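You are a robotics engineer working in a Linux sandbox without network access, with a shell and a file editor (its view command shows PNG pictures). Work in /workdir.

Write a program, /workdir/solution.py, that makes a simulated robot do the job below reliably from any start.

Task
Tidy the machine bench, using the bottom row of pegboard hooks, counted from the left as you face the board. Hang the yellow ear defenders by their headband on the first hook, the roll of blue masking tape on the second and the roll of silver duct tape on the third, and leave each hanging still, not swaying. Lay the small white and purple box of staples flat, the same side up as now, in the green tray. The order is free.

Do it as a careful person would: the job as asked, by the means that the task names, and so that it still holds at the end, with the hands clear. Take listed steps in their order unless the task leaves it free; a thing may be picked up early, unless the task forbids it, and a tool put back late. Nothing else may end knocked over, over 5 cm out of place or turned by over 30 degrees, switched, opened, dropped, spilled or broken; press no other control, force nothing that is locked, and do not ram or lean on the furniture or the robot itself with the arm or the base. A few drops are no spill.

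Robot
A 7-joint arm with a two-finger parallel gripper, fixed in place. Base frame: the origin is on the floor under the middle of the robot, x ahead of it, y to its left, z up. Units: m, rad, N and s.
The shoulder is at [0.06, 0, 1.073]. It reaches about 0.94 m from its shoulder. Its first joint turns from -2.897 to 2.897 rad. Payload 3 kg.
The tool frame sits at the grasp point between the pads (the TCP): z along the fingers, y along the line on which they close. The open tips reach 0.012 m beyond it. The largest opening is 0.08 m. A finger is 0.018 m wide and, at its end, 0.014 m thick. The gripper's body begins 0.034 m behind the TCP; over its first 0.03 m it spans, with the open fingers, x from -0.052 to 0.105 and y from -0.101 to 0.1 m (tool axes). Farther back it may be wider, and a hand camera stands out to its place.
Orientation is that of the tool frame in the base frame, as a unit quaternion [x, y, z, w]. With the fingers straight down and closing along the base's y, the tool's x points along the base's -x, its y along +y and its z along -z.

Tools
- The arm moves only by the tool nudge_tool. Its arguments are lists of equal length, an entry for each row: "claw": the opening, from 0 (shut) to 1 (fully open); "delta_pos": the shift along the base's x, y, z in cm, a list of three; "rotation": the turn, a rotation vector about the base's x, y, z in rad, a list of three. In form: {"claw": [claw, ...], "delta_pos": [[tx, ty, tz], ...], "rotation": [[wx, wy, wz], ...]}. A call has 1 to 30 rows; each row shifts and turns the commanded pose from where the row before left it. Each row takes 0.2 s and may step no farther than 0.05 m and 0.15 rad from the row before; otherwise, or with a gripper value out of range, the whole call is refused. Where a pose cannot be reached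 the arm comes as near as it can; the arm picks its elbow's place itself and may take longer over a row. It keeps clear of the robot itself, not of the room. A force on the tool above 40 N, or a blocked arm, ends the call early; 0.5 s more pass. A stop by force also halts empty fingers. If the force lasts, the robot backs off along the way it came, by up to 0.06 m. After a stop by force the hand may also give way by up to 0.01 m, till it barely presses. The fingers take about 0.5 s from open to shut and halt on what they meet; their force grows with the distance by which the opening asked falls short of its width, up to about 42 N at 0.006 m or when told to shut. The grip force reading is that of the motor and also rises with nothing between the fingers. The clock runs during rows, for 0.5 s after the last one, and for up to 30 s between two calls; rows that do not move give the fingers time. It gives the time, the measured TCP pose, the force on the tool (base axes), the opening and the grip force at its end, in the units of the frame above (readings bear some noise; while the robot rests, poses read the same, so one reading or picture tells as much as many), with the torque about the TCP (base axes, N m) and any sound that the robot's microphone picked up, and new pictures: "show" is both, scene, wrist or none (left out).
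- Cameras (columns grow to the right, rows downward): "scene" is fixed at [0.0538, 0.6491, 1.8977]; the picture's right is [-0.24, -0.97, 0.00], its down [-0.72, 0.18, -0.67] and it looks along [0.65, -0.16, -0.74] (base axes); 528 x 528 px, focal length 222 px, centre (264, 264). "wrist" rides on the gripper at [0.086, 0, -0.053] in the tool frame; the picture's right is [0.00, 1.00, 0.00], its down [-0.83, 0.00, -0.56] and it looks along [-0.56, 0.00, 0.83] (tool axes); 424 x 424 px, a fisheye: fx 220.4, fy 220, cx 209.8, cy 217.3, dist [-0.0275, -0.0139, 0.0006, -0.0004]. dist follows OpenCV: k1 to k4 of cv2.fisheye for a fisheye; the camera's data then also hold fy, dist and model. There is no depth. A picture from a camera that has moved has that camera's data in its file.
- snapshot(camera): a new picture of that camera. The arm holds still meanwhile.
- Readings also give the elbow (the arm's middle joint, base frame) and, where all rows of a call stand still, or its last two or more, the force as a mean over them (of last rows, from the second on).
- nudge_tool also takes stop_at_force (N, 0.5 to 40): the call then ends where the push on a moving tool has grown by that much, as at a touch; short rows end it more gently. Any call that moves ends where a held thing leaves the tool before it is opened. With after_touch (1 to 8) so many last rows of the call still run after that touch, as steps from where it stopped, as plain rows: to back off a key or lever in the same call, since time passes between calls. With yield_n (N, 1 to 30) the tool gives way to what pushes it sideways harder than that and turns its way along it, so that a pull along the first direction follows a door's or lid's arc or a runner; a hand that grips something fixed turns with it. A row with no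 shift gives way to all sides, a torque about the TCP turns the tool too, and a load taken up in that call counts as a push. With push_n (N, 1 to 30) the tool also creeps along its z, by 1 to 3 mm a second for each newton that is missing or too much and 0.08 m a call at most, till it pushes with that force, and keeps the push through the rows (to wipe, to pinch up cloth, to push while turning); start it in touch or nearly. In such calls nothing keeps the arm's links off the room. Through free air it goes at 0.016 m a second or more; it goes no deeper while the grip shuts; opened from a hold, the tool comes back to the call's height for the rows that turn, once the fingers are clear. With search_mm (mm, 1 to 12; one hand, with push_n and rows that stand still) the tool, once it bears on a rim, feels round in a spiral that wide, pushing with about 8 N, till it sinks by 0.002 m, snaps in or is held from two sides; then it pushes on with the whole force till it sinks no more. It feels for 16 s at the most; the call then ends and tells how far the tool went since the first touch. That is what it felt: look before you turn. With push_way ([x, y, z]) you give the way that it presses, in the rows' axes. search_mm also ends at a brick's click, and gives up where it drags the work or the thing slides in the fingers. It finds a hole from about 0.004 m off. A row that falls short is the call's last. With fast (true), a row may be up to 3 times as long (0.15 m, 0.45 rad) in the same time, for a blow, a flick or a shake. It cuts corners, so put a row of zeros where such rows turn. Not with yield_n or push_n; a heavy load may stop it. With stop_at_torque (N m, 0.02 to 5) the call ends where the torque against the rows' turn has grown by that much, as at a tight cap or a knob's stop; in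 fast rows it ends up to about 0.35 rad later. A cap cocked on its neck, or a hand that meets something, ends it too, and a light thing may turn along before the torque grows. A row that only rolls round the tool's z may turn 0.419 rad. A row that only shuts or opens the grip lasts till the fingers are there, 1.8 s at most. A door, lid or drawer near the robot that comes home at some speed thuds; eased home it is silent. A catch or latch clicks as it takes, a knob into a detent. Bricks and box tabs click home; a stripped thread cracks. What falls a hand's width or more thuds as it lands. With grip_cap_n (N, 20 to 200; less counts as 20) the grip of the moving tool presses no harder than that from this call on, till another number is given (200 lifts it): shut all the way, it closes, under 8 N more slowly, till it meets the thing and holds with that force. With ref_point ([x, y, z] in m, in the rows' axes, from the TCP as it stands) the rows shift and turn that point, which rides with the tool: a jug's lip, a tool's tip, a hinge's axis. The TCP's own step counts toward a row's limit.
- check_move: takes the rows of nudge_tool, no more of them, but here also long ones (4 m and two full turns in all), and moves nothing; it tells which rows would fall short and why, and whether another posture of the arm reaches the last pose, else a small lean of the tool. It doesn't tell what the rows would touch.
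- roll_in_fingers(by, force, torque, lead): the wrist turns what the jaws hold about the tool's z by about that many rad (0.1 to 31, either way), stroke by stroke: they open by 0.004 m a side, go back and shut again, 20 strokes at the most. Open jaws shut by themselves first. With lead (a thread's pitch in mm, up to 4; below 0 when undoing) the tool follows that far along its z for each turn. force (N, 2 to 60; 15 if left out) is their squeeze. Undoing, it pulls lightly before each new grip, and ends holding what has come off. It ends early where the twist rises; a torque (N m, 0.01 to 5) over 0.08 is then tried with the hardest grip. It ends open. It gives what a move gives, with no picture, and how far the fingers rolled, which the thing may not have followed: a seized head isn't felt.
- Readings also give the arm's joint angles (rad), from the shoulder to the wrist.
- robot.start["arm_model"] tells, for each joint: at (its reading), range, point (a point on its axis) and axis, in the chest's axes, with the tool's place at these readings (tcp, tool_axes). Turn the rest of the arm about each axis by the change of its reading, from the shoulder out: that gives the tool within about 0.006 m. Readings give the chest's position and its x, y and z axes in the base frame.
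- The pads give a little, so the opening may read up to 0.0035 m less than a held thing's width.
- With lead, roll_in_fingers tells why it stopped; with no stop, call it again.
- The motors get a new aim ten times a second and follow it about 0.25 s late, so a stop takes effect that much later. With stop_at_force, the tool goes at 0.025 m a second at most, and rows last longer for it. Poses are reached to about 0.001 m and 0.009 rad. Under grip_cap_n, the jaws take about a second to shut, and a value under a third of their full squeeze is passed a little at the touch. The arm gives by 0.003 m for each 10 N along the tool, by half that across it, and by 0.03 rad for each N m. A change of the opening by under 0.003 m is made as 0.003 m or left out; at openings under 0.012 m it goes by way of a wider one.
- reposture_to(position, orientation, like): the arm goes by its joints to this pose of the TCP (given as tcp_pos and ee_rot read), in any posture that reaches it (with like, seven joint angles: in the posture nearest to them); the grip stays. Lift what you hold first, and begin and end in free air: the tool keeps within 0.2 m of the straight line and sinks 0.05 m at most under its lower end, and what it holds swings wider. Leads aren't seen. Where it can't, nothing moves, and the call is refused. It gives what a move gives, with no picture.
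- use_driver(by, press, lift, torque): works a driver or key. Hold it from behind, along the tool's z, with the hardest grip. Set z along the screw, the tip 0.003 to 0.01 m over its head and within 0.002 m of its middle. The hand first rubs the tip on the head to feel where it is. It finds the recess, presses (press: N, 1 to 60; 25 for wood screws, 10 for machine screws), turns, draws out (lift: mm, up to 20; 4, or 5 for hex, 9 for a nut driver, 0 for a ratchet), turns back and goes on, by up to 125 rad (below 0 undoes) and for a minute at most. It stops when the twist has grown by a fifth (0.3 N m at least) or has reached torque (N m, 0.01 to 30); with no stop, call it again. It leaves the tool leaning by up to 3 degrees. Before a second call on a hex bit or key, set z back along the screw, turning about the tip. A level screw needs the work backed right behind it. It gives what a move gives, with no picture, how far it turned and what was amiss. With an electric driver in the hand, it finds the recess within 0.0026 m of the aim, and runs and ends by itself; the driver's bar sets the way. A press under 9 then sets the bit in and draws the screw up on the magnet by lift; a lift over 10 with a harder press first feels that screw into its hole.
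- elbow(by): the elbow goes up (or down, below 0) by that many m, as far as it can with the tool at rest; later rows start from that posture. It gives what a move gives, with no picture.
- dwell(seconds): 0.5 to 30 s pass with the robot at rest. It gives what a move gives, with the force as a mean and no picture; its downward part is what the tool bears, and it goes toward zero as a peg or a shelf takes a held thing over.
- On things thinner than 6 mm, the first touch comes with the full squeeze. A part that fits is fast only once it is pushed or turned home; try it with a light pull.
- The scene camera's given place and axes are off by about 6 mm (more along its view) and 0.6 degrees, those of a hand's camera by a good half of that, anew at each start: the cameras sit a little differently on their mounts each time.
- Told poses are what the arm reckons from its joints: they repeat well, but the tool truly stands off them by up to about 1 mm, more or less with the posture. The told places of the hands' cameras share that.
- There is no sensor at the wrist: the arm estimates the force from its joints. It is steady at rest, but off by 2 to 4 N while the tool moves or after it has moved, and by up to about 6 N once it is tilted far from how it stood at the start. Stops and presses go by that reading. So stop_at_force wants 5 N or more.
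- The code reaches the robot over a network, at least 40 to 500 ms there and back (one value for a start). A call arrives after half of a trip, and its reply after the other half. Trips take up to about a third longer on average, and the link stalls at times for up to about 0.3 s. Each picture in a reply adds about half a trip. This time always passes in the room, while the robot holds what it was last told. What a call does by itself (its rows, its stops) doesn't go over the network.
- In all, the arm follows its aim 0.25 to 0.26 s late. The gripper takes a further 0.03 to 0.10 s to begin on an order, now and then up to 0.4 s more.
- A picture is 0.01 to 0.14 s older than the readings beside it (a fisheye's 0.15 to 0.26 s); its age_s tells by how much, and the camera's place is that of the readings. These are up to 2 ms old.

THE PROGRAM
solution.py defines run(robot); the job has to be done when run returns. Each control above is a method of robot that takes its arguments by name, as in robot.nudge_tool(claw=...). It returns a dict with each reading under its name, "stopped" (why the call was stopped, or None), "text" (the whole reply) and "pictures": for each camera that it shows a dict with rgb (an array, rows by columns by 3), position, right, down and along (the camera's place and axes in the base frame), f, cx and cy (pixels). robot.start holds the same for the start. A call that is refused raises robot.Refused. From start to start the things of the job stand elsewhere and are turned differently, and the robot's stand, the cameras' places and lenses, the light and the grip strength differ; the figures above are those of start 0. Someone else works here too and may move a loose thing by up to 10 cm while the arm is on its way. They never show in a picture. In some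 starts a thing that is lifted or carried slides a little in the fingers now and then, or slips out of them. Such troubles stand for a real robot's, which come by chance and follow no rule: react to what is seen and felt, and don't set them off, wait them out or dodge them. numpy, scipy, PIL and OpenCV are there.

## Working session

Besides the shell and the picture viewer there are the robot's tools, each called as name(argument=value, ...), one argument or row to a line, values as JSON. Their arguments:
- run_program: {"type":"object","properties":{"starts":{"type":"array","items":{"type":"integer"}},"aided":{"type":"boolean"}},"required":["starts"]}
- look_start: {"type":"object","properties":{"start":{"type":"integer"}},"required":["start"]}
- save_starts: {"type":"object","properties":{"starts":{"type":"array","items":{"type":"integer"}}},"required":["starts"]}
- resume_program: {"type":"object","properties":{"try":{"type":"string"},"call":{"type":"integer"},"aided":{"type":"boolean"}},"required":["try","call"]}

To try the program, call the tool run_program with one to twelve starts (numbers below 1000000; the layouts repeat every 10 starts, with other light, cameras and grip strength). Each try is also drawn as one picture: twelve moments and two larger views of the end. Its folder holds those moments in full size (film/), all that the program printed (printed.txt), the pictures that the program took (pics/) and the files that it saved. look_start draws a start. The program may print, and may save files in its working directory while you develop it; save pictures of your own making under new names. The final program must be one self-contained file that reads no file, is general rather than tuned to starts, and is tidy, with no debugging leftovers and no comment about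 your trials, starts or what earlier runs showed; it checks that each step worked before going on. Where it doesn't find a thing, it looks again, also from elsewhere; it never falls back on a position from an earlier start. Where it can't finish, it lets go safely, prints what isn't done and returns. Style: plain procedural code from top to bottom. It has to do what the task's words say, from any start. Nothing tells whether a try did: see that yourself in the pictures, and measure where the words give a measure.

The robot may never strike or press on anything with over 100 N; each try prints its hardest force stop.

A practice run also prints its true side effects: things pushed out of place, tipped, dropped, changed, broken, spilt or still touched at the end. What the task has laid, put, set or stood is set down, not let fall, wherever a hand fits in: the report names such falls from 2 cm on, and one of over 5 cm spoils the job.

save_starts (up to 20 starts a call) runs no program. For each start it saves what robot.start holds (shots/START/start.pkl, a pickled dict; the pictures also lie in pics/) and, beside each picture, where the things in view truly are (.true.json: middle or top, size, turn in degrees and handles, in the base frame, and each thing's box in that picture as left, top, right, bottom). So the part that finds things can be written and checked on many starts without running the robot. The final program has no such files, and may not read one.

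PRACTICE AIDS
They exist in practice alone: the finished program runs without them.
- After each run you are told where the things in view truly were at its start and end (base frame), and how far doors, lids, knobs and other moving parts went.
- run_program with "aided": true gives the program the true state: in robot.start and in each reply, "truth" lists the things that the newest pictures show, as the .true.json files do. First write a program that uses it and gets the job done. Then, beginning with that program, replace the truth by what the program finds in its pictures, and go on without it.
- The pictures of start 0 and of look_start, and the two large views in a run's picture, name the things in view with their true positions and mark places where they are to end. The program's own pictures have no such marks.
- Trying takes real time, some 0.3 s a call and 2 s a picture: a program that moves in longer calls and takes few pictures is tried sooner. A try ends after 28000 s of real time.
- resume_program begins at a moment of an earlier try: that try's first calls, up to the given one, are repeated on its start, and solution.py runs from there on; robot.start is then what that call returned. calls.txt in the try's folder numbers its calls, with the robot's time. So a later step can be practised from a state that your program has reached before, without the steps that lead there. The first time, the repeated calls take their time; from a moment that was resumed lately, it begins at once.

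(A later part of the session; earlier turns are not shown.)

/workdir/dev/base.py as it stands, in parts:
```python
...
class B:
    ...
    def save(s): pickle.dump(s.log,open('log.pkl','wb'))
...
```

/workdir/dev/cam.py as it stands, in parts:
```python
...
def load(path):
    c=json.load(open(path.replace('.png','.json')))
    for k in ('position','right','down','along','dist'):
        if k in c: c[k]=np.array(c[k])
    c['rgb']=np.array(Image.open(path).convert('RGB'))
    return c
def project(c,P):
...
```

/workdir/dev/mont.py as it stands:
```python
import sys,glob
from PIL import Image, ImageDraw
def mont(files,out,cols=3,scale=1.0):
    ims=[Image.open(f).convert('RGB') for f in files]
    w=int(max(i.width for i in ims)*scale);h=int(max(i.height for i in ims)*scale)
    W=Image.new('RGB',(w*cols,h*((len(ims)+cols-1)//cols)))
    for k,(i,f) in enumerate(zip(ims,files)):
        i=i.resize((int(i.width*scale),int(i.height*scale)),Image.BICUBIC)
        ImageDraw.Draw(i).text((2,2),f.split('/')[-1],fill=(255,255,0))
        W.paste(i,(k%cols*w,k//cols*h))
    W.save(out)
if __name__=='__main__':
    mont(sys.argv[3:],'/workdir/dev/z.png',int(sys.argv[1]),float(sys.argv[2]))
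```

run_program(
  starts=[1],
  aided=true,
)

```text
start 1: the program ran to its end; ended at 90 s after 38 calls; force stops 0; side effects: none; picture: runs/006_start1/film.png
truly, at the start (base frame, m): ear defenders middle [0.723, -0.243, 0.921], turned 35.0 degrees; bottom left pegboard hook top [0.877, 0.268, 1.503], turned -90.0 degrees; masking tape middle [0.455, -0.027, 0.892], turned -56.0 degrees; bottom second pegboard hook top [0.893, 0.014, 1.502], turned -90.0 degrees; duct tape middle [0.396, -0.196, 0.904], turned -16.0 degrees; bottom third pegboard hook top [0.877, -0.214, 1.503], turned -90.0 degrees; staple box middle [0.62, 0.027, 0.892], turned 85.0 degrees; offcuts tray inside top [0.44, -0.47, 0.928], turned 90.0 degrees; putty jar middle [0.869, -0.032, 1.335], turned -94.0 degrees; putty jar middle [0.869, -0.113, 1.335], turned -89.0 degrees; putty jar middle [0.868, 0.049, 1.335], turned -96.0 degrees; putty jar middle [0.868, 0.134, 1.335], turned -91.0 degrees
truly, at the end (base frame, m): ear defenders middle [0.723, -0.243, 0.921], turned 35.0 degrees; bottom left pegboard hook top [0.877, 0.268, 1.503], turned -90.0 degrees; masking tape middle [0.896, 0.014, 1.463], turned 85.0 degrees; bottom second pegboard hook top [0.893, 0.014, 1.502], turned -90.0 degrees; duct tape middle [0.396, -0.196, 0.904], turned -16.0 degrees; bottom third pegboard hook top [0.877, -0.214, 1.503], turned -90.0 degrees; staple box middle [0.62, 0.027, 0.892], turned 85.0 degrees; offcuts tray inside top [0.441, -0.474, 0.928], turned 90.0 degrees; putty jar middle [0.869, -0.032, 1.335], turned -94.0 degrees; putty jar middle [0.868, 0.049, 1.335], turned -96.0 degrees; putty jar middle [0.869, -0.113, 1.335], turned -89.0 degrees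; putty jar middle [0.868, 0.134, 1.335], turned -91.0 degrees; masking tape middle [0.903, -0.113, 1.669], turned 79.0 degrees; insulating tape middle [0.908, -0.291, 1.688], turned 79.0 degrees; masking tape middle [0.904, 0.268, 1.668], turned 80.0 degrees
truly, parts that move: borer switch turns from -24 (shut) to 24 (open) degrees: -24 at the start, -24 to -24 on the way, -24 at the end; borer quill slides from 0 (shut) to 50 (open) mm: -0 at the start, -0 to -0 on the way, -0 at the end; borer spindle turns from 0 (shut) to 360 (open) degrees: 0 at the start, 0 to 0 on the way, 0 at the end; nailer contact tip slides from 0 (shut) to 6 (open) mm: -0 at the start, -0 to -0 on the way, -0 at the end
782, -0.391, -0.171, -2.845] dt 4.5 w 0.0185 26.9
27  [ 0.7845 -0.033   1.494 ] -> [0.7845, -0.0325, 1.4941] None q [2.553, -0.171, -2.574, 1.548, -0.239, -0.124, -2.997] F [0.87, 1.37, -4.67] T [-0.47, -1.06, -0.39] w 0.0185 26.6
   truth [0.788, 0.014, 1.493] 90.0 90 [1.416, 1.571] None
28  [ 0.8885 -0.033   1.492 ] -> [0.888, -0.0333, 1.4924] None q [2.758, -0.688, -2.527, 0.813, -0.709, 0.164, -2.817] F [-1.29, 2.43, -4.02] T [-0.46, -1.06, -0.62] w 0.0185 26.9
   truth [0.891, 0.013, 1.492] 90.0 90 [1.414, 1.57] None
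29  [ 0.8945 -0.033   1.472 ] -> [0.895, -0.0327, 1.4715] None q [2.733, -0.712, -2.499, 0.831, -0.857, 0.14, -2.695] F [-0.63, 2.5, -4.42] T [-0.33, -1.0, -0.4] w 0.0185 27.6
   truth [0.898, 0.014, 1.471] 89.0 90 [1.393, 1.549] None
30  [ 0.8945 -0.033   1.454 ] -> [0.8938, -0.0324, 1.4647] stopped in row 7: the force on the tool changed by as much as was asked; the commanded pose now lies on the row's line, as far along as the tool got q [2.663, -0.737, -2.374, 0.846, -1.049, 0.152, -2.578] F [0.5, 1.6, -2.8] T [-0.28, -0.92, -0.45] w 0.0185 26.7
   truth [0.897, 0.014, 1.465] 90.0 90 [1.387, 1.542] None
31 grip 0.45 [0.8938, -0.0324, 1.4647] F [0.65, 1.49, -3.38] T [-0.36, -0.94, -0.41] w 0.0363 0.0
   truth [0.896, 0.014, 1.463] 85.0 87 [1.387, 1.54] None
32  [ 0.8138 -0.0324  1.4647] -> [0.8143, -0.0322, 1.4648] None q [2.354, -0.384, -2.335, 1.311, -1.299, -0.021, -2.114] F [-1.0, 2.18, -3.47] T [-0.18, -1.03, -0.59] w 0.0363 0.0
   truth [0.896, 0.014, 1.463] 85.0 87 [1.387, 1.54] None
33 grip 0.45 [0.8143, -0.0322, 1.4648] F [-1.0, 2.05, -3.52] T [-0.18, -1.02, -0.59] w 0.0363 0.1
   truth [0.896, 0.014, 1.463] 85.0 87 [1.387, 1.54] None
34 grip 0.45 [0.8143, -0.0322, 1.4648] F [-0.97, 2.04, -3.54] T [-0.17, -1.04, -0.58] w 0.0363 0.0
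   truth [0.896, 0.014, 1.463] 85.0 87 [1.387, 1.54] None
35 grip 0.45 [0.8143, -0.0322, 1.4648] F [-0.95, 2.02, -3.57] T [-0.17, -1.02, -0.59] w 0.0363 0.1
   truth [0.896, 0.014, 1.463] 85.0 87 [1.387, 1.54] None
36 grip 0.45 [0.8143, -0.0323, 1.4648] F [-0.95, 2.0, -3.56] T [-0.18, -1.03, -0.58] w 0.0363 0.1
   truth [0.896, 0.014, 1.463] 85.0 87 [1.387, 1.54] None
37 grip 0.45 [0.8143, -0.0322, 1.4648] F [-0.91, 1.99, -3.57] T [-0.16, -1.05, -0.59] w 0.0363 0.1
   truth [0.896, 0.014, 1.463] 85.0 87 [1.387, 1.54] None
38  [ 0.6938 -0.0324  1.4647] -> [0.6946, -0.0324, 1.4649] None q [1.035, -0.093, -1.131, 1.431, -2.66, -0.211, -0.557] F [-0.79, 0.88, -4.19] T [-0.28, -1.02, -0.48] w 0.0363 0.1
```

```bash
cd /workdir; P=$(ls -d runs/* | tail -1); head -42 $P/printed.txt | cut -c1-230; python3 dev/mont.py 4 0.9 $(ls $P/pics/*wrist.png | sed -n '3p;5,8p;10,12p;19p;21,24p;26,28p')
```

```text
1 REP  [ 0.45  -0.243  1.15 ] like [-0.56 -0.31 -0.    2.2  -0.    1.25 -0.56] -> [0.4495, -0.2432, 1.1501] None q [-0.572, -0.314, 0.012, 2.204, 0.007, 1.251, -0.564] dt 1.9 w 0.0799 0.0
2  [ 0.396 -0.243  1.009] -> [0.3964, -0.2426, 1.0089] None q [-0.585, -0.319, -0.04, 2.587, -0.016, 0.874, -0.613] F [0.62, -1.46, -0.23] T [0.03, -0.05, -0.02] w 0.0399 0.1
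3  [ 0.396 -0.243  0.969] -> [0.3958, -0.2427, 0.9689] None q [-0.579, -0.244, -0.047, 2.632, -0.016, 0.754, -0.614] F [0.15, -0.78, -0.16] T [0.08, 0.05, -0.15] w 0.0399 0.0
4  [ 0.396 -0.243  0.919] -> [0.3962, -0.2433, 0.9517] stopped in row 3: the force on the tool changed by as much as was asked; the commanded pose now lies on the row's line, as far along as the tool got q [-0.579, -0.211, -0.044,
   truth [0.396, -0.196, 0.904] -16.0 0 [0.88, 0.928] None
5 grip 0 [0.3967, -0.2435, 0.9521] F [-2.6, 1.93, 5.12] T [-0.56, -0.3, -0.09] w 0.0 21.3
   truth [0.396, -0.196, 0.904] -16.0 0 [0.88, 0.928] None
6  [ 0.396 -0.243  1.119] -> [0.3953, -0.2422, 1.1165] None q [-0.56, -0.435, -0.063, 2.393, -0.014, 1.197, -0.611] F [-1.32, -1.26, 0.76] T [0.06, -0.16, -0.11] w 0.0 20.8
   truth [0.396, -0.196, 0.904] -16.0 0 [0.88, 0.928] None
7 REP  [ 0.713 -0.167  1.494] like [-0.27 -0.04  0.09  1.58  1.45  0.18  1.7 ] -> [0.713, -0.1672, 1.4932] None q [-0.34, -0.037, 0.159, 1.585, 1.461, 0.182, 1.689] dt 4.3 w 0.0 20.8
8  [ 0.773 -0.167  1.494] -> [0.7727, -0.1663, 1.4944] None q [-0.304, 0.162, 0.166, 1.368, 1.265, 0.147, 1.852] F [0.69, 0.71, -3.63] T [-0.32, -1.09, -0.27] w 0.0 21.0
   truth [0.396, -0.196, 0.904] -16.0 0 [0.88, 0.928] None
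9  [ 0.861 -0.167  1.492] -> [0.8528, -0.1669, 1.4922] None q [0.283, 0.614, -0.846, 0.911, 1.553, 0.419, 2.082] F [0.6, 1.8, -5.0] T [-0.22, -1.09, -0.39] w 0.0 20.7
   truth [0.396, -0.196, 0.904] -16.0 0 [0.88, 0.928] None
10  [ 0.867 -0.167  1.472] -> [0.8671, -0.1674, 1.4711] None q [0.251, 0.658, -0.813, 0.88, 1.59, 0.4, 2.054] F [0.7, 1.13, -2.88] T [-0.3, -0.95, -0.38] w 0.0 21.1
   truth [0.396, -0.196, 0.904] -16.0 0 [0.88, 0.928] None
11  [ 0.867 -0.167  1.454] -> [0.8667, -0.1673, 1.455] None q [0.274, 0.628, -0.784, 0.946, 1.632, 0.363, 1.965] F [0.32, 2.23, -3.29] T [-0.27, -1.03, -0.5] w 0.0 21.2
   truth [0.396, -0.196, 0.904] -16.0 0 [0.88, 0.928] None
12 grip 0.45 [0.8667, -0.1674, 1.455] F [0.38, 1.91, -3.56] T [-0.25, -1.03, -0.5] w 0.036 0.0
   truth [0.396, -0.196, 0.904] -16.0 0 [0.88, 0.928] None
13  [ 0.7867 -0.1674  1.455 ] -> [0.7873, -0.1676, 1.4549] None q [0.449, 0.251, -0.733, 1.368, 1.702, 0.262, 1.607] F [-0.32, 1.35, -3.44] T [-0.29, -0.97, -0.46] w 0.036 0.0
   truth [0.396, -0.196, 0.904] -16.0 0 [0.88, 0.928] None
14 grip 0.45 [0.7873, -0.1676, 1.4549] F [-0.3, 1.4, -3.35] T [-0.3, -0.97, -0.45] w 0.036 0.1
   truth [0.396, -0.196, 0.904] -16.0 0 [0.88, 0.928] None
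15 grip 0.45 [0.7873, -0.1676, 1.4549] F [-0.3, 1.4, -3.38] T [-0.3, -0.98, -0.47] w 0.036 0.1
   truth [0.396, -0.196, 0.904] -16.0 0 [0.88, 0.928] None
16 grip 0.45 [0.7873, -0.1676, 1.4549] F [-0.31, 1.43, -3.37] T [-0.28, -0.97, -0.45] w 0.036 0.1
   truth [0.396, -0.196, 0.904] -16.0 0 [0.88, 0.928] None
17 grip 0.45 [0.7873, -0.1676, 1.4549] F [-0.35, 1.44, -3.37] T [-0.29, -0.98, -0.47] w 0.036 0.1
   truth [0.396, -0.196, 0.904] -16.0 0 [0.88, 0.928] None
18 grip 0.45 [0.7873, -0.1676, 1.4549] F [-0.34, 1.43, -3.35] T [-0.3, -0.97, -0.46] w 0.036 0.0
   truth [0.396, -0.196, 0.904] -16.0 0 [0.88, 0.928] None
19  [ 0.6667 -0.1674  1.455 ] -> [0.6666, -0.1662, 1.4547] None q [0.614, -0.253, -0.672, 1.778, 1.63, 0.038, 1.354] F [0.1, 1.97, -3.07] T [-0.33, -0.99, -0.5] w 0.036 0.1
20 REP  [ 0.45  -0.027  1.15 ] like [-0.07 -0.53 -0.    2.39 -0.    1.28 -1.64] -> [0.45, -0.0272, 1.1497] None q [-0.038, -0.529, -0.026, 2.389, -0.012, 1.283, -1.625] dt 5.0 w 0.036 0.0
21  [ 0.408  -0.027   0.9855] -> [0.4078, -0.0269, 0.9857] None q [-0.031, -0.501, -0.047, 2.81, -0.037, 0.831, -1.623] F [-1.13, -1.93, -0.59] T [0.12, -0.08, -0.04] w 0.0399 0.0
22  [ 0.408  -0.027   0.9455] -> [0.4078, -0.0269, 0.9458] None q [-0.026, -0.4, -0.056, 2.85, -0.033, 0.693, -1.62] F [-0.82, -0.4, -0.45] T [-0.06, -0.2, 0.02] w 0.0399 0.1
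23  [ 0.408  -0.027   0.8955] -> [0.4081, -0.0269, 0.8953] None q [-0.019, -0.241, -0.066, 2.882, -0.031, 0.503, -1.623] F [-0.23, 0.07, 0.15] T [-0.2, -0.06, 0.06] w 0.0399 0.1
   truth [0.455, -0.027, 0.892] -56.0 0 [0.88, 0.905] None
24 grip 0 [0.4081, -0.0269, 0.8953] F [-0.49, -0.21, 0.03] T [-0.11, -0.12, 0.01] w 0.0185 27.0
   truth [0.455, -0.027, 0.893] -55.0 0 [0.88, 0.905] None
25  [ 0.408  -0.027   1.0955] -> [0.4076, -0.027, 1.0956] None q [-0.037, -0.651, -0.037, 2.616, -0.023, 1.176, -1.627] F [-0.26, -0.26, -1.41] T [-0.06, 0.12, -0.13] w 0.0185 27.1
   truth [0.454, -0.027, 1.093] -55.0 0 [1.081, 1.106] None
```

View /workdir/dev/z.png

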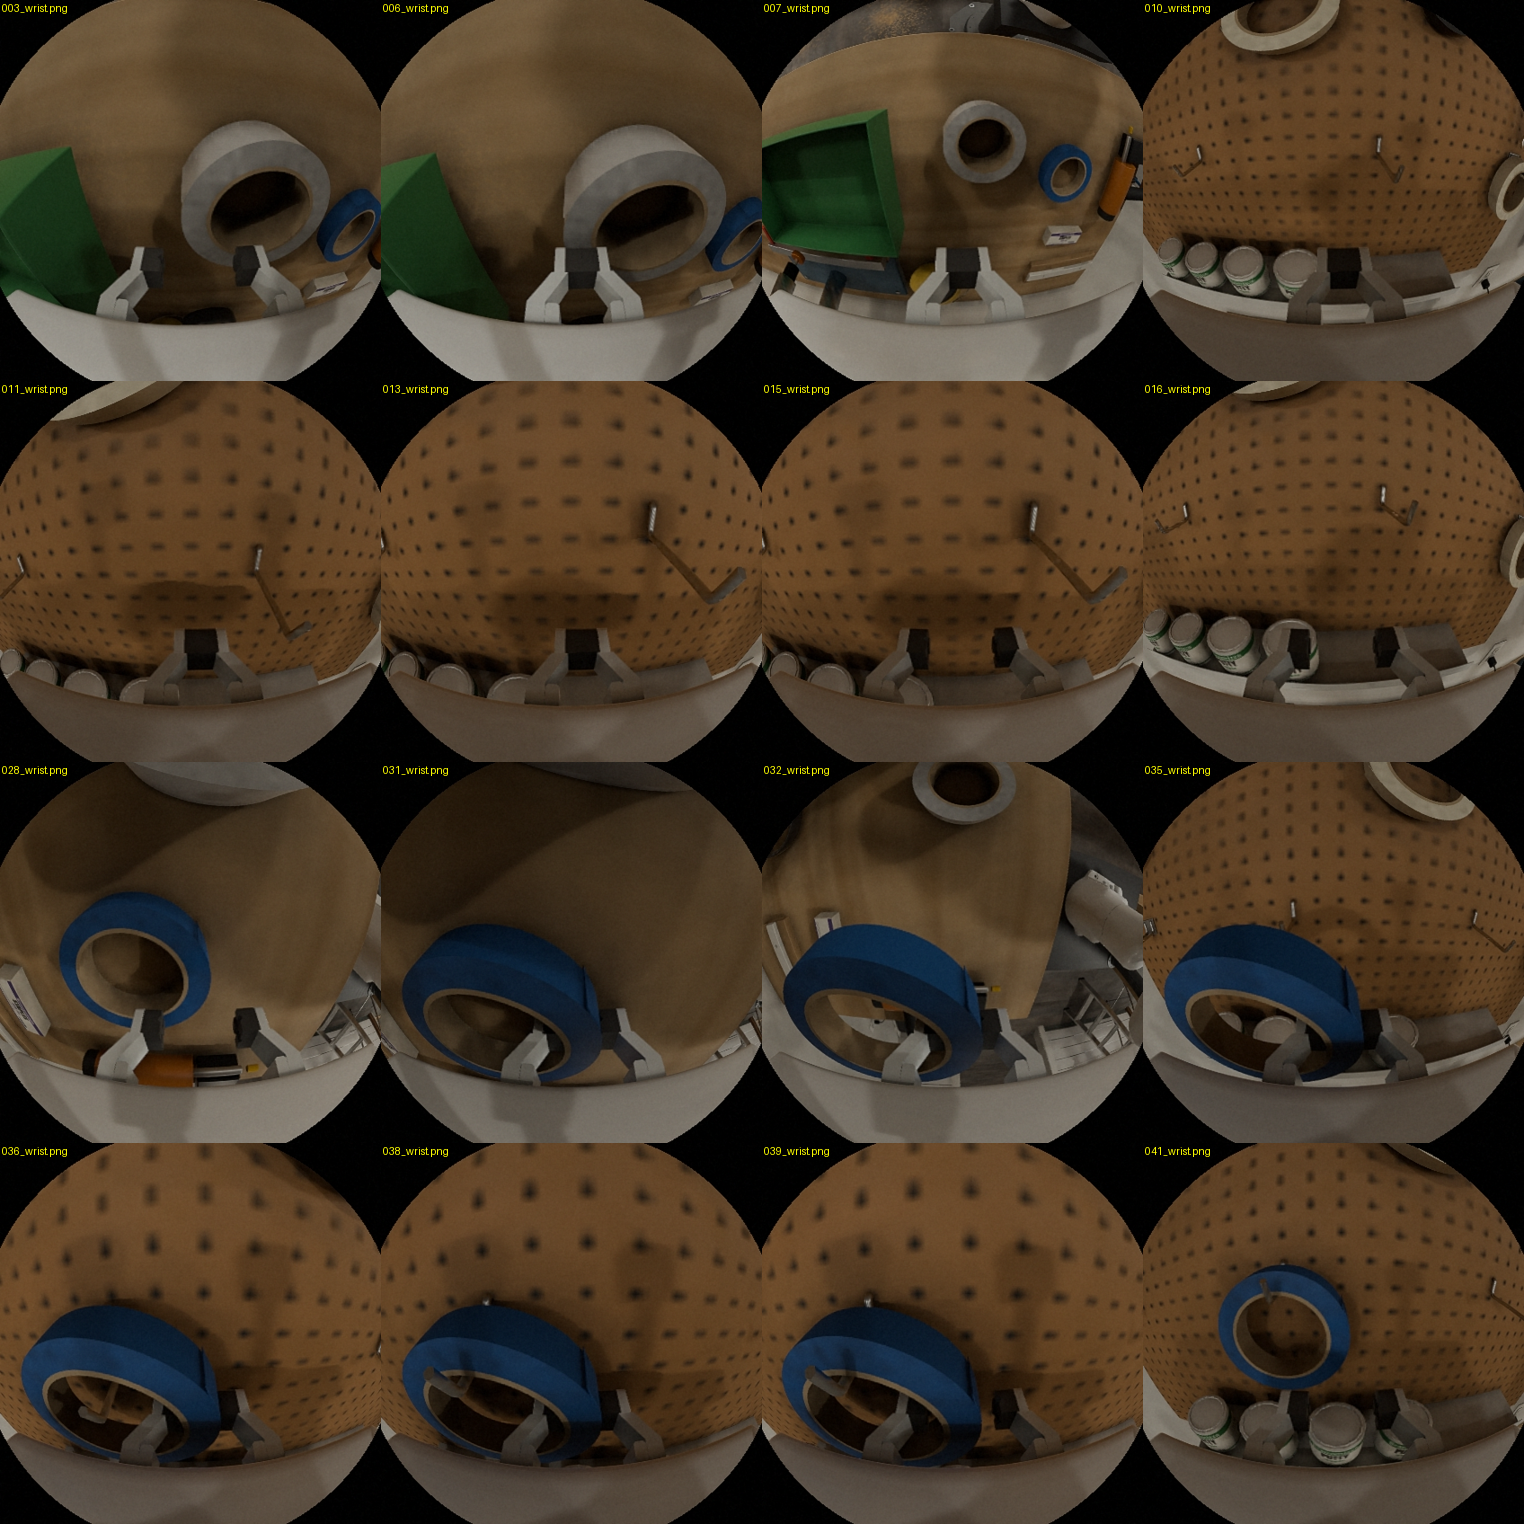

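save_starts(
  starts=[20,21,24,26,29,30,31,34,36,39,40,41,44,46,49,50,51,54,56,59],
)

```text
shots/20: start.pkl, pics/000_scene.true.json, pics/000_wrist.true.json
shots/21: start.pkl, pics/000_scene.true.json, pics/000_wrist.true.json
shots/24: start.pkl, pics/000_scene.true.json, pics/000_wrist.true.json
shots/26: start.pkl, pics/000_scene.true.json, pics/000_wrist.true.json
shots/29: start.pkl, pics/000_scene.true.json, pics/000_wrist.true.json
shots/30: start.pkl, pics/000_scene.true.json, pics/000_wrist.true.json
shots/31: start.pkl, pics/000_scene.true.json, pics/000_wrist.true.json
shots/34: start.pkl, pics/000_scene.true.json, pics/000_wrist.true.json
shots/36: start.pkl, pics/000_scene.true.json, pics/000_wrist.true.json
shots/39: start.pkl, pics/000_scene.true.json, pics/000_wrist.true.json
shots/40: start.pkl, pics/000_scene.true.json, pics/000_wrist.true.json
shots/41: start.pkl, pics/000_scene.true.json, pics/000_wrist.true.json
shots/44: start.pkl, pics/000_scene.true.json, pics/000_wrist.true.json
shots/46: start.pkl, pics/000_scene.true.json, pics/000_wrist.true.json
shots/49: start.pkl, pics/000_scene.true.json, pics/000_wrist.true.json
shots/50: start.pkl, pics/000_scene.true.json, pics/000_wrist.true.json
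shots/51: start.pkl, pics/000_scene.true.json, pics/000_wrist.true.json
shots/54: start.pkl, pics/000_scene.true.json, pics/000_wrist.true.json
shots/56: start.pkl, pics/000_scene.true.json, pics/000_wrist.true.json
shots/59: start.pkl, pics/000_scene.true.json, pics/000_wrist.true.json
```

```bash
cd /workdir/dev; grep REP ../runs/006_start1/printed.txt | cut -c1-220; cat > shapes.py <<'E'
from cam import *
from scipy.spatial.transform import Rotation as Rot
def rot(ax,a): return Rot.from_rotvec(np.asarray(ax,float)*a).as_matrix()
def arc(r0,r1,half,a0,a1,n,lab,mid=0):
    a=np.linspace(a0,a1,n+1)
    return [(lab,np.array([[r*np.cos(t),mid+r*np.sin(t),w] for t in a[i:i+2] for r in (r0,r1) for w in (-half,half)])) for i in range(n)]
def cup(side,rings,lab):
    t=np.linspace(0,2*np.pi,20,endpoint=False)
    return [(lab,np.vstack([np.c_[side*u+0*t,0.049*k*np.cos(t),0.041*k*np.sin(t)] for u,k in rings]))]
def brick(x,y,z,lab): return [(lab,np.array([[a,b,c] for a in x for b in y for c in z]))]
SH={'blue':arc(0.041,0.056,0.0125,0,2*np.pi,24,1)+arc(0.038,0.041,0.0125,0,2*np.pi,24,2),
'duct':arc(0.041,0.0575,0.024,0,2*np.pi,24,3)+arc(0.038,0.041,0.024,0,2*np.pi,24,2),
'ear':arc(0.048,0.057,0.014,-0.35,np.pi+0.35,16,4,0.083)+sum([cup(s,((0.012,0.88),(0.017,0.98),(0.027,0.98)),4)+cup(s,((0.027,1),(0.045,0.92),(0.056,0.72),(0.06,0.45)),5) for s in (-1,1)],[]),
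'box':brick((-0.05,0.05),(-0.02,0.02),(-0.0125,0.0125),6)}
def render(c,sh,o,R):
    im=np.zeros(c['rgb'].shape[:2],np.uint8)
    P=[(l,p@R.T+o) for l,p in sh]
    for l,p in sorted(P,key=lambda t:-np.linalg.norm(t[1].mean(0)-c['position'])):
        q=project(c,p)
        if np.abs(q).max()<2000: cv2.fillConvexPoly(im,cv2.convexHull(np.int32(q*16)),l,shift=4)
    return im
def truepose(t):
    R=rot([0,0,1],np.radians(t['yaw'])); o=np.array(t['centre'])
    if t['name']=='ear defenders': return 'ear',o-0.044*R[:,1],R@rot([1,0,0],-0.2)
    return {'masking tape':'blue','duct tape':'duct','staple box':'box'}[t['name']],o,R
E
cat > t6.py <<'E'
from shapes import *
import os
names={1:'blue',2:'core',3:'duct',4:'dark',5:'yellow',6:'box'}
tiles=[]
for s in sorted(map(int,os.listdir('/workdir/shots'))):
    c=load(f'/workdir/shots/{s}/pics/000_wrist.png')
    im=cv2.GaussianBlur(c['rgb'].astype(np.float32),(0,0),0.7)+2
    palm=np.median(im[385:405,170:250].reshape(-1,3),0)
    lab=np.zeros((424,424),np.uint8)
    for t in json.load(open(f'/workdir/shots/{s}/pics/000_wrist.true.json'))['things']:
        if t['name'] in('ear defenders','masking tape','duct tape','staple box') and t['centre'][2]<1:
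            k,o,R=truepose(t); lab=np.maximum(lab,render(c,SH[k],o,R))
    n=np.log(im/palm); F=np.stack([n[...,0]-n[...,1],n[...,1]-n[...,2],n.mean(-1)],-1)
    wood=(F[...,0]>0.15)&(F[...,0]<0.4)&(F[...,1]>0.2)&(F[...,1]<0.6)&(F[...,2]>-1.5)
    o=f'{s:2d} palm {palm.round().astype(int)} wood {np.median(F[wood],0).round(2)}'
    for l in (1,3,4,5,6):
        m=cv2.erode((lab==l).astype(np.uint8),np.ones((3,3)))>0
        if m.sum()>40 and s%10 in (0,1,4,6,9): o+=f' {names[l]} {np.median(F[m],0).round(2)}'
    if s%10 in (0,1,4,6,9):
        print(o); tiles.append(cv2.resize(c['rgb'],(265,265),interpolation=cv2.INTER_AREA))
Image.fromarray(np.vstack([np.hstack(tiles[i:i+6]) for i in range(0,30,6)])).save('z.png')
E
python3 t6.py
```

```text
1 REP  [ 0.45  -0.243  1.15 ] like [-0.56 -0.31 -0.    2.2  -0.    1.25 -0.56] -> [0.4495, -0.2432, 1.1501] None q [-0.572, -0.314, 0.012, 2.204, 0.007, 1.251, -0.564] dt 1.9 w 0.0799 0.0
7 REP  [ 0.713 -0.167  1.494] like [-0.27 -0.04  0.09  1.58  1.45  0.18  1.7 ] -> [0.713, -0.1672, 1.4932] None q [-0.34, -0.037, 0.159, 1.585, 1.461, 0.182, 1.689] dt 4.3 w 0.0 20.8
20 REP  [ 0.45  -0.027  1.15 ] like [-0.07 -0.53 -0.    2.39 -0.    1.28 -1.64] -> [0.45, -0.0272, 1.1497] None q [-0.038, -0.529, -0.026, 2.389, -0.012, 1.283, -1.625] dt 5.0 w 0.036 0.0
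26 REP  [ 0.7245 -0.033   1.494 ] like [ 1.01 -0.1  -1.07  1.78 -0.36 -0.17 -2.87] -> [0.7245, -0.0336, 1.4938] None q [1.019, -0.099, -1.086, 1.782, -0.391, -0.171, -2.845] dt 4.5 w 0.0185 26.9
 0 palm [191 183 173] wood [ 0.19  0.32 -0.52] blue [-0.44 -0.4  -0.77] duct [ 0.03  0.04 -0.41] dark [ 0.14  0.24 -1.11] yellow [ 0.13  0.44 -0.22] box [ 0.05  0.02 -0.49]
 1 palm [124 118 109] wood [ 0.22  0.37 -0.64] blue [-0.69 -0.51 -1.02] duct [ 0.03  0.04 -0.42] dark [ 0.19  0.29 -1.9 ] yellow [ 0.22  1.07 -0.8 ] box [ 0.03 -0.   -0.15]
 4 palm [164 166 167] wood [ 0.22  0.33 -0.59] blue [-0.41 -0.4  -0.75] duct [ 0.02  0.02 -0.26] dark [ 0.15  0.21 -1.45] yellow [ 0.19  0.72 -0.47] box [ 0.05  0.02 -0.26]
 6 palm [192 178 167] wood [ 0.2   0.31 -0.42] duct [ 0.03  0.03 -0.19] dark [ 0.18  0.24 -1.57] yellow [ 0.12  0.36 -0.09] box [ 0.02 -0.01 -0.02]
 9 palm [159 158 156] wood [ 0.2   0.31 -0.54] blue [-0.41 -0.39 -0.77] duct [ 0.04  0.05 -0.39] dark [ 0.11  0.15 -1.64] yellow [ 0.16  0.64 -0.31] box [ 0.01 -0.   -0.12]
10 palm [143 133 126] wood [ 0.2   0.32 -0.47] blue [-0.63 -0.49 -0.85] duct [ 0.02  0.02 -0.3 ] dark [ 0.14  0.18 -1.33] yellow [ 0.15  0.64 -0.22] box [ 0.06  0.02 -0.44]
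11 palm [133 127 121] wood [ 0.24  0.39 -0.74] blue [-0.66 -0.49 -1.12] duct [ 0.05  0.05 -0.59] dark [ 0.23  0.34 -1.96] yellow [ 0.25  1.1  -1.08] box [ 0.05  0.02 -0.27]
14 palm [190 184 181] wood [ 0.22  0.33 -0.67] blue [-0.4  -0.4  -0.85] duct [ 0.02  0.03 -0.38] dark [ 0.16  0.23 -1.54] yellow [ 0.18  0.68 -0.54] box [ 0.04  0.03 -0.29]
16 palm [142 133 123] wood [ 0.19  0.33 -0.41] duct [ 0.    0.   -0.17] dark [ 0.16  0.23 -1.77] yellow [ 0.12  0.53 -0.02] box [-0.   -0.03  0.05]
19 palm [169 162 158] wood [ 0.24  0.37 -0.77] blue [-0.38 -0.4  -1.  ] duct [ 0.06  0.06 -0.54] dark [ 0.19  0.22 -1.92] yellow [ 0.21  0.8  -0.56] box [ 0.05  0.02 -0.31]
20 palm [129 125 119] wood [ 0.2   0.33 -0.42] blue [-0.43 -0.42 -0.78] duct [ 0.03  0.03 -0.24] dark [ 0.17  0.33 -1.34] yellow [ 0.15  0.58 -0.2 ] box [ 0.06  0.04 -0.45]
21 palm [205 197 188] wood [ 0.23  0.37 -0.72] blue [-0.61 -0.47 -1.02] duct [ 0.04  0.05 -0.48] dark [ 0.17  0.25 -1.78] yellow [ 0.23  1.02 -0.9 ] box [ 0.04  0.02 -0.22]
24 palm [171 163 156] wood [ 0.24  0.37 -0.72] blue [-0.37 -0.39 -0.9 ] duct [ 0.04  0.04 -0.39] dark [ 0.2   0.27 -1.58] yellow [ 0.2   0.79 -0.57] box [ 0.06  0.03 -0.39]
26 palm [155 146 137] wood [ 0.2   0.34 -0.49] duct [ 0.02  0.03 -0.26] dark [ 0.16  0.29 -1.64] yellow [ 0.12  0.37 -0.17] box [ 0.01 -0.02 -0.12]
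29 palm [149 149 146] wood [ 0.23  0.38 -0.83] blue [-0.47 -0.43 -1.15] duct [ 0.04  0.06 -0.62] dark [ 0.15  0.22 -2.1 ] yellow [ 0.21  0.94 -0.66] box [ 0.04  0.02 -0.36]
30 palm [129 129 123] wood [ 0.2   0.33 -0.41] blue [-0.62 -0.48 -0.77] duct [ 0.02  0.03 -0.28] dark [ 0.14  0.28 -1.16] yellow [ 0.16  0.64 -0.24] box [ 0.06  0.03 -0.5 ]
31 palm [159 158 158] wood [ 0.24  0.36 -0.69] blue [-0.6  -0.47 -0.97] duct [ 0.05  0.05 -0.51] dark [ 0.22  0.32 -1.81] yellow [ 0.24  0.95 -0.87] box [ 0.05  0.02 -0.18]
34 palm [162 153 145] wood [ 0.24  0.38 -0.76] blue [-0.26 -0.33 -0.97] duct [ 0.05  0.05 -0.53] dark [ 0.22  0.3  -1.75] yellow [ 0.22  0.91 -0.66] box [ 0.06  0.04 -0.4 ]
36 palm [152 140 132] wood [ 0.21  0.33 -0.5 ] duct [ 0.02  0.01 -0.27] dark [ 0.17  0.2  -1.7 ] yellow [ 0.14  0.53 -0.18] box [ 0.01 -0.02 -0.08]
39 palm [167 167 165] wood [ 0.21  0.32 -0.68] blue [-0.52 -0.43 -0.98] duct [ 0.03  0.03 -0.44] dark [ 0.13  0.16 -1.77] yellow [ 0.19  0.7  -0.54] box [ 0.03  0.01 -0.27]
40 palm [135 125 112] wood [ 0.19  0.34 -0.35] blue [-0.55 -0.48 -0.68] duct [ 0.01  0.02 -0.11] dark [ 0.15  0.25 -1.24] yellow [ 0.15  0.7  -0.13] box [ 0.05  0.03 -0.26]
41 palm [156 151 148] wood [ 0.22  0.32 -0.66] blue [-0.68 -0.49 -1.06] duct [ 0.03  0.02 -0.46] dark [ 0.17  0.21 -1.77] yellow [ 0.22  0.91 -0.83] box [ 0.03  0.   -0.19]
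44 palm [170 154 148] wood [ 0.24  0.38 -0.79] blue [-0.36 -0.39 -1.03] duct [ 0.05  0.05 -0.52] dark [ 0.24  0.35 -1.86] yellow [ 0.21  0.88 -0.72] box [ 0.06  0.04 -0.42]
46 palm [146 136 127] wood [ 0.2   0.33 -0.48] duct [ 0.02  0.02 -0.32] dark [ 0.16  0.18 -1.7 ] yellow [ 0.13  0.51 -0.16] box [ 0.01 -0.02 -0.09]
49 palm [171 165 163] wood [ 0.24  0.37 -0.74] blue [-0.4  -0.39 -1.04] duct [ 0.08  0.09 -0.61] dark [ 0.18  0.2  -1.84] yellow [ 0.21  0.75 -0.6 ] box [ 0.05  0.02 -0.28]
50 palm [139 134 124] wood [ 0.19  0.33 -0.5 ] blue [-0.64 -0.49 -0.9 ] duct [ 0.01  0.02 -0.31] dark [ 0.13  0.23 -1.32] yellow [ 0.14  0.6  -0.23] box [ 0.06  0.03 -0.46]
51 palm [155 156 153] wood [ 0.24  0.37 -0.8 ] blue [-0.65 -0.48 -1.18] duct [ 0.05  0.05 -0.61] dark [ 0.2   0.26 -1.88] yellow [ 0.24  1.03 -0.96] box [ 0.05  0.02 -0.31]
54 palm [176 172 171] wood [ 0.23  0.34 -0.79] blue [-0.4  -0.41 -1.06] duct [ 0.04  0.03 -0.59] dark [ 0.2   0.29 -1.95] yellow [ 0.22  0.8  -0.72] box [ 0.05  0.03 -0.37]
56 palm [152 142 133] wood [ 0.2   0.34 -0.48] duct [ 0.03  0.02 -0.28] dark [ 0.17  0.23 -1.61] yellow [ 0.15  0.5  -0.24] box [ 0.02 -0.01 -0.07]
59 palm [147 148 146] wood [ 0.22  0.36 -0.81] blue [-0.47 -0.42 -1.02] duct [ 0.03  0.04 -0.48] dark [ 0.14  0.21 -2.04] yellow [ 0.21  0.91 -0.68] box [ 0.04  0.02 -0.31]
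```

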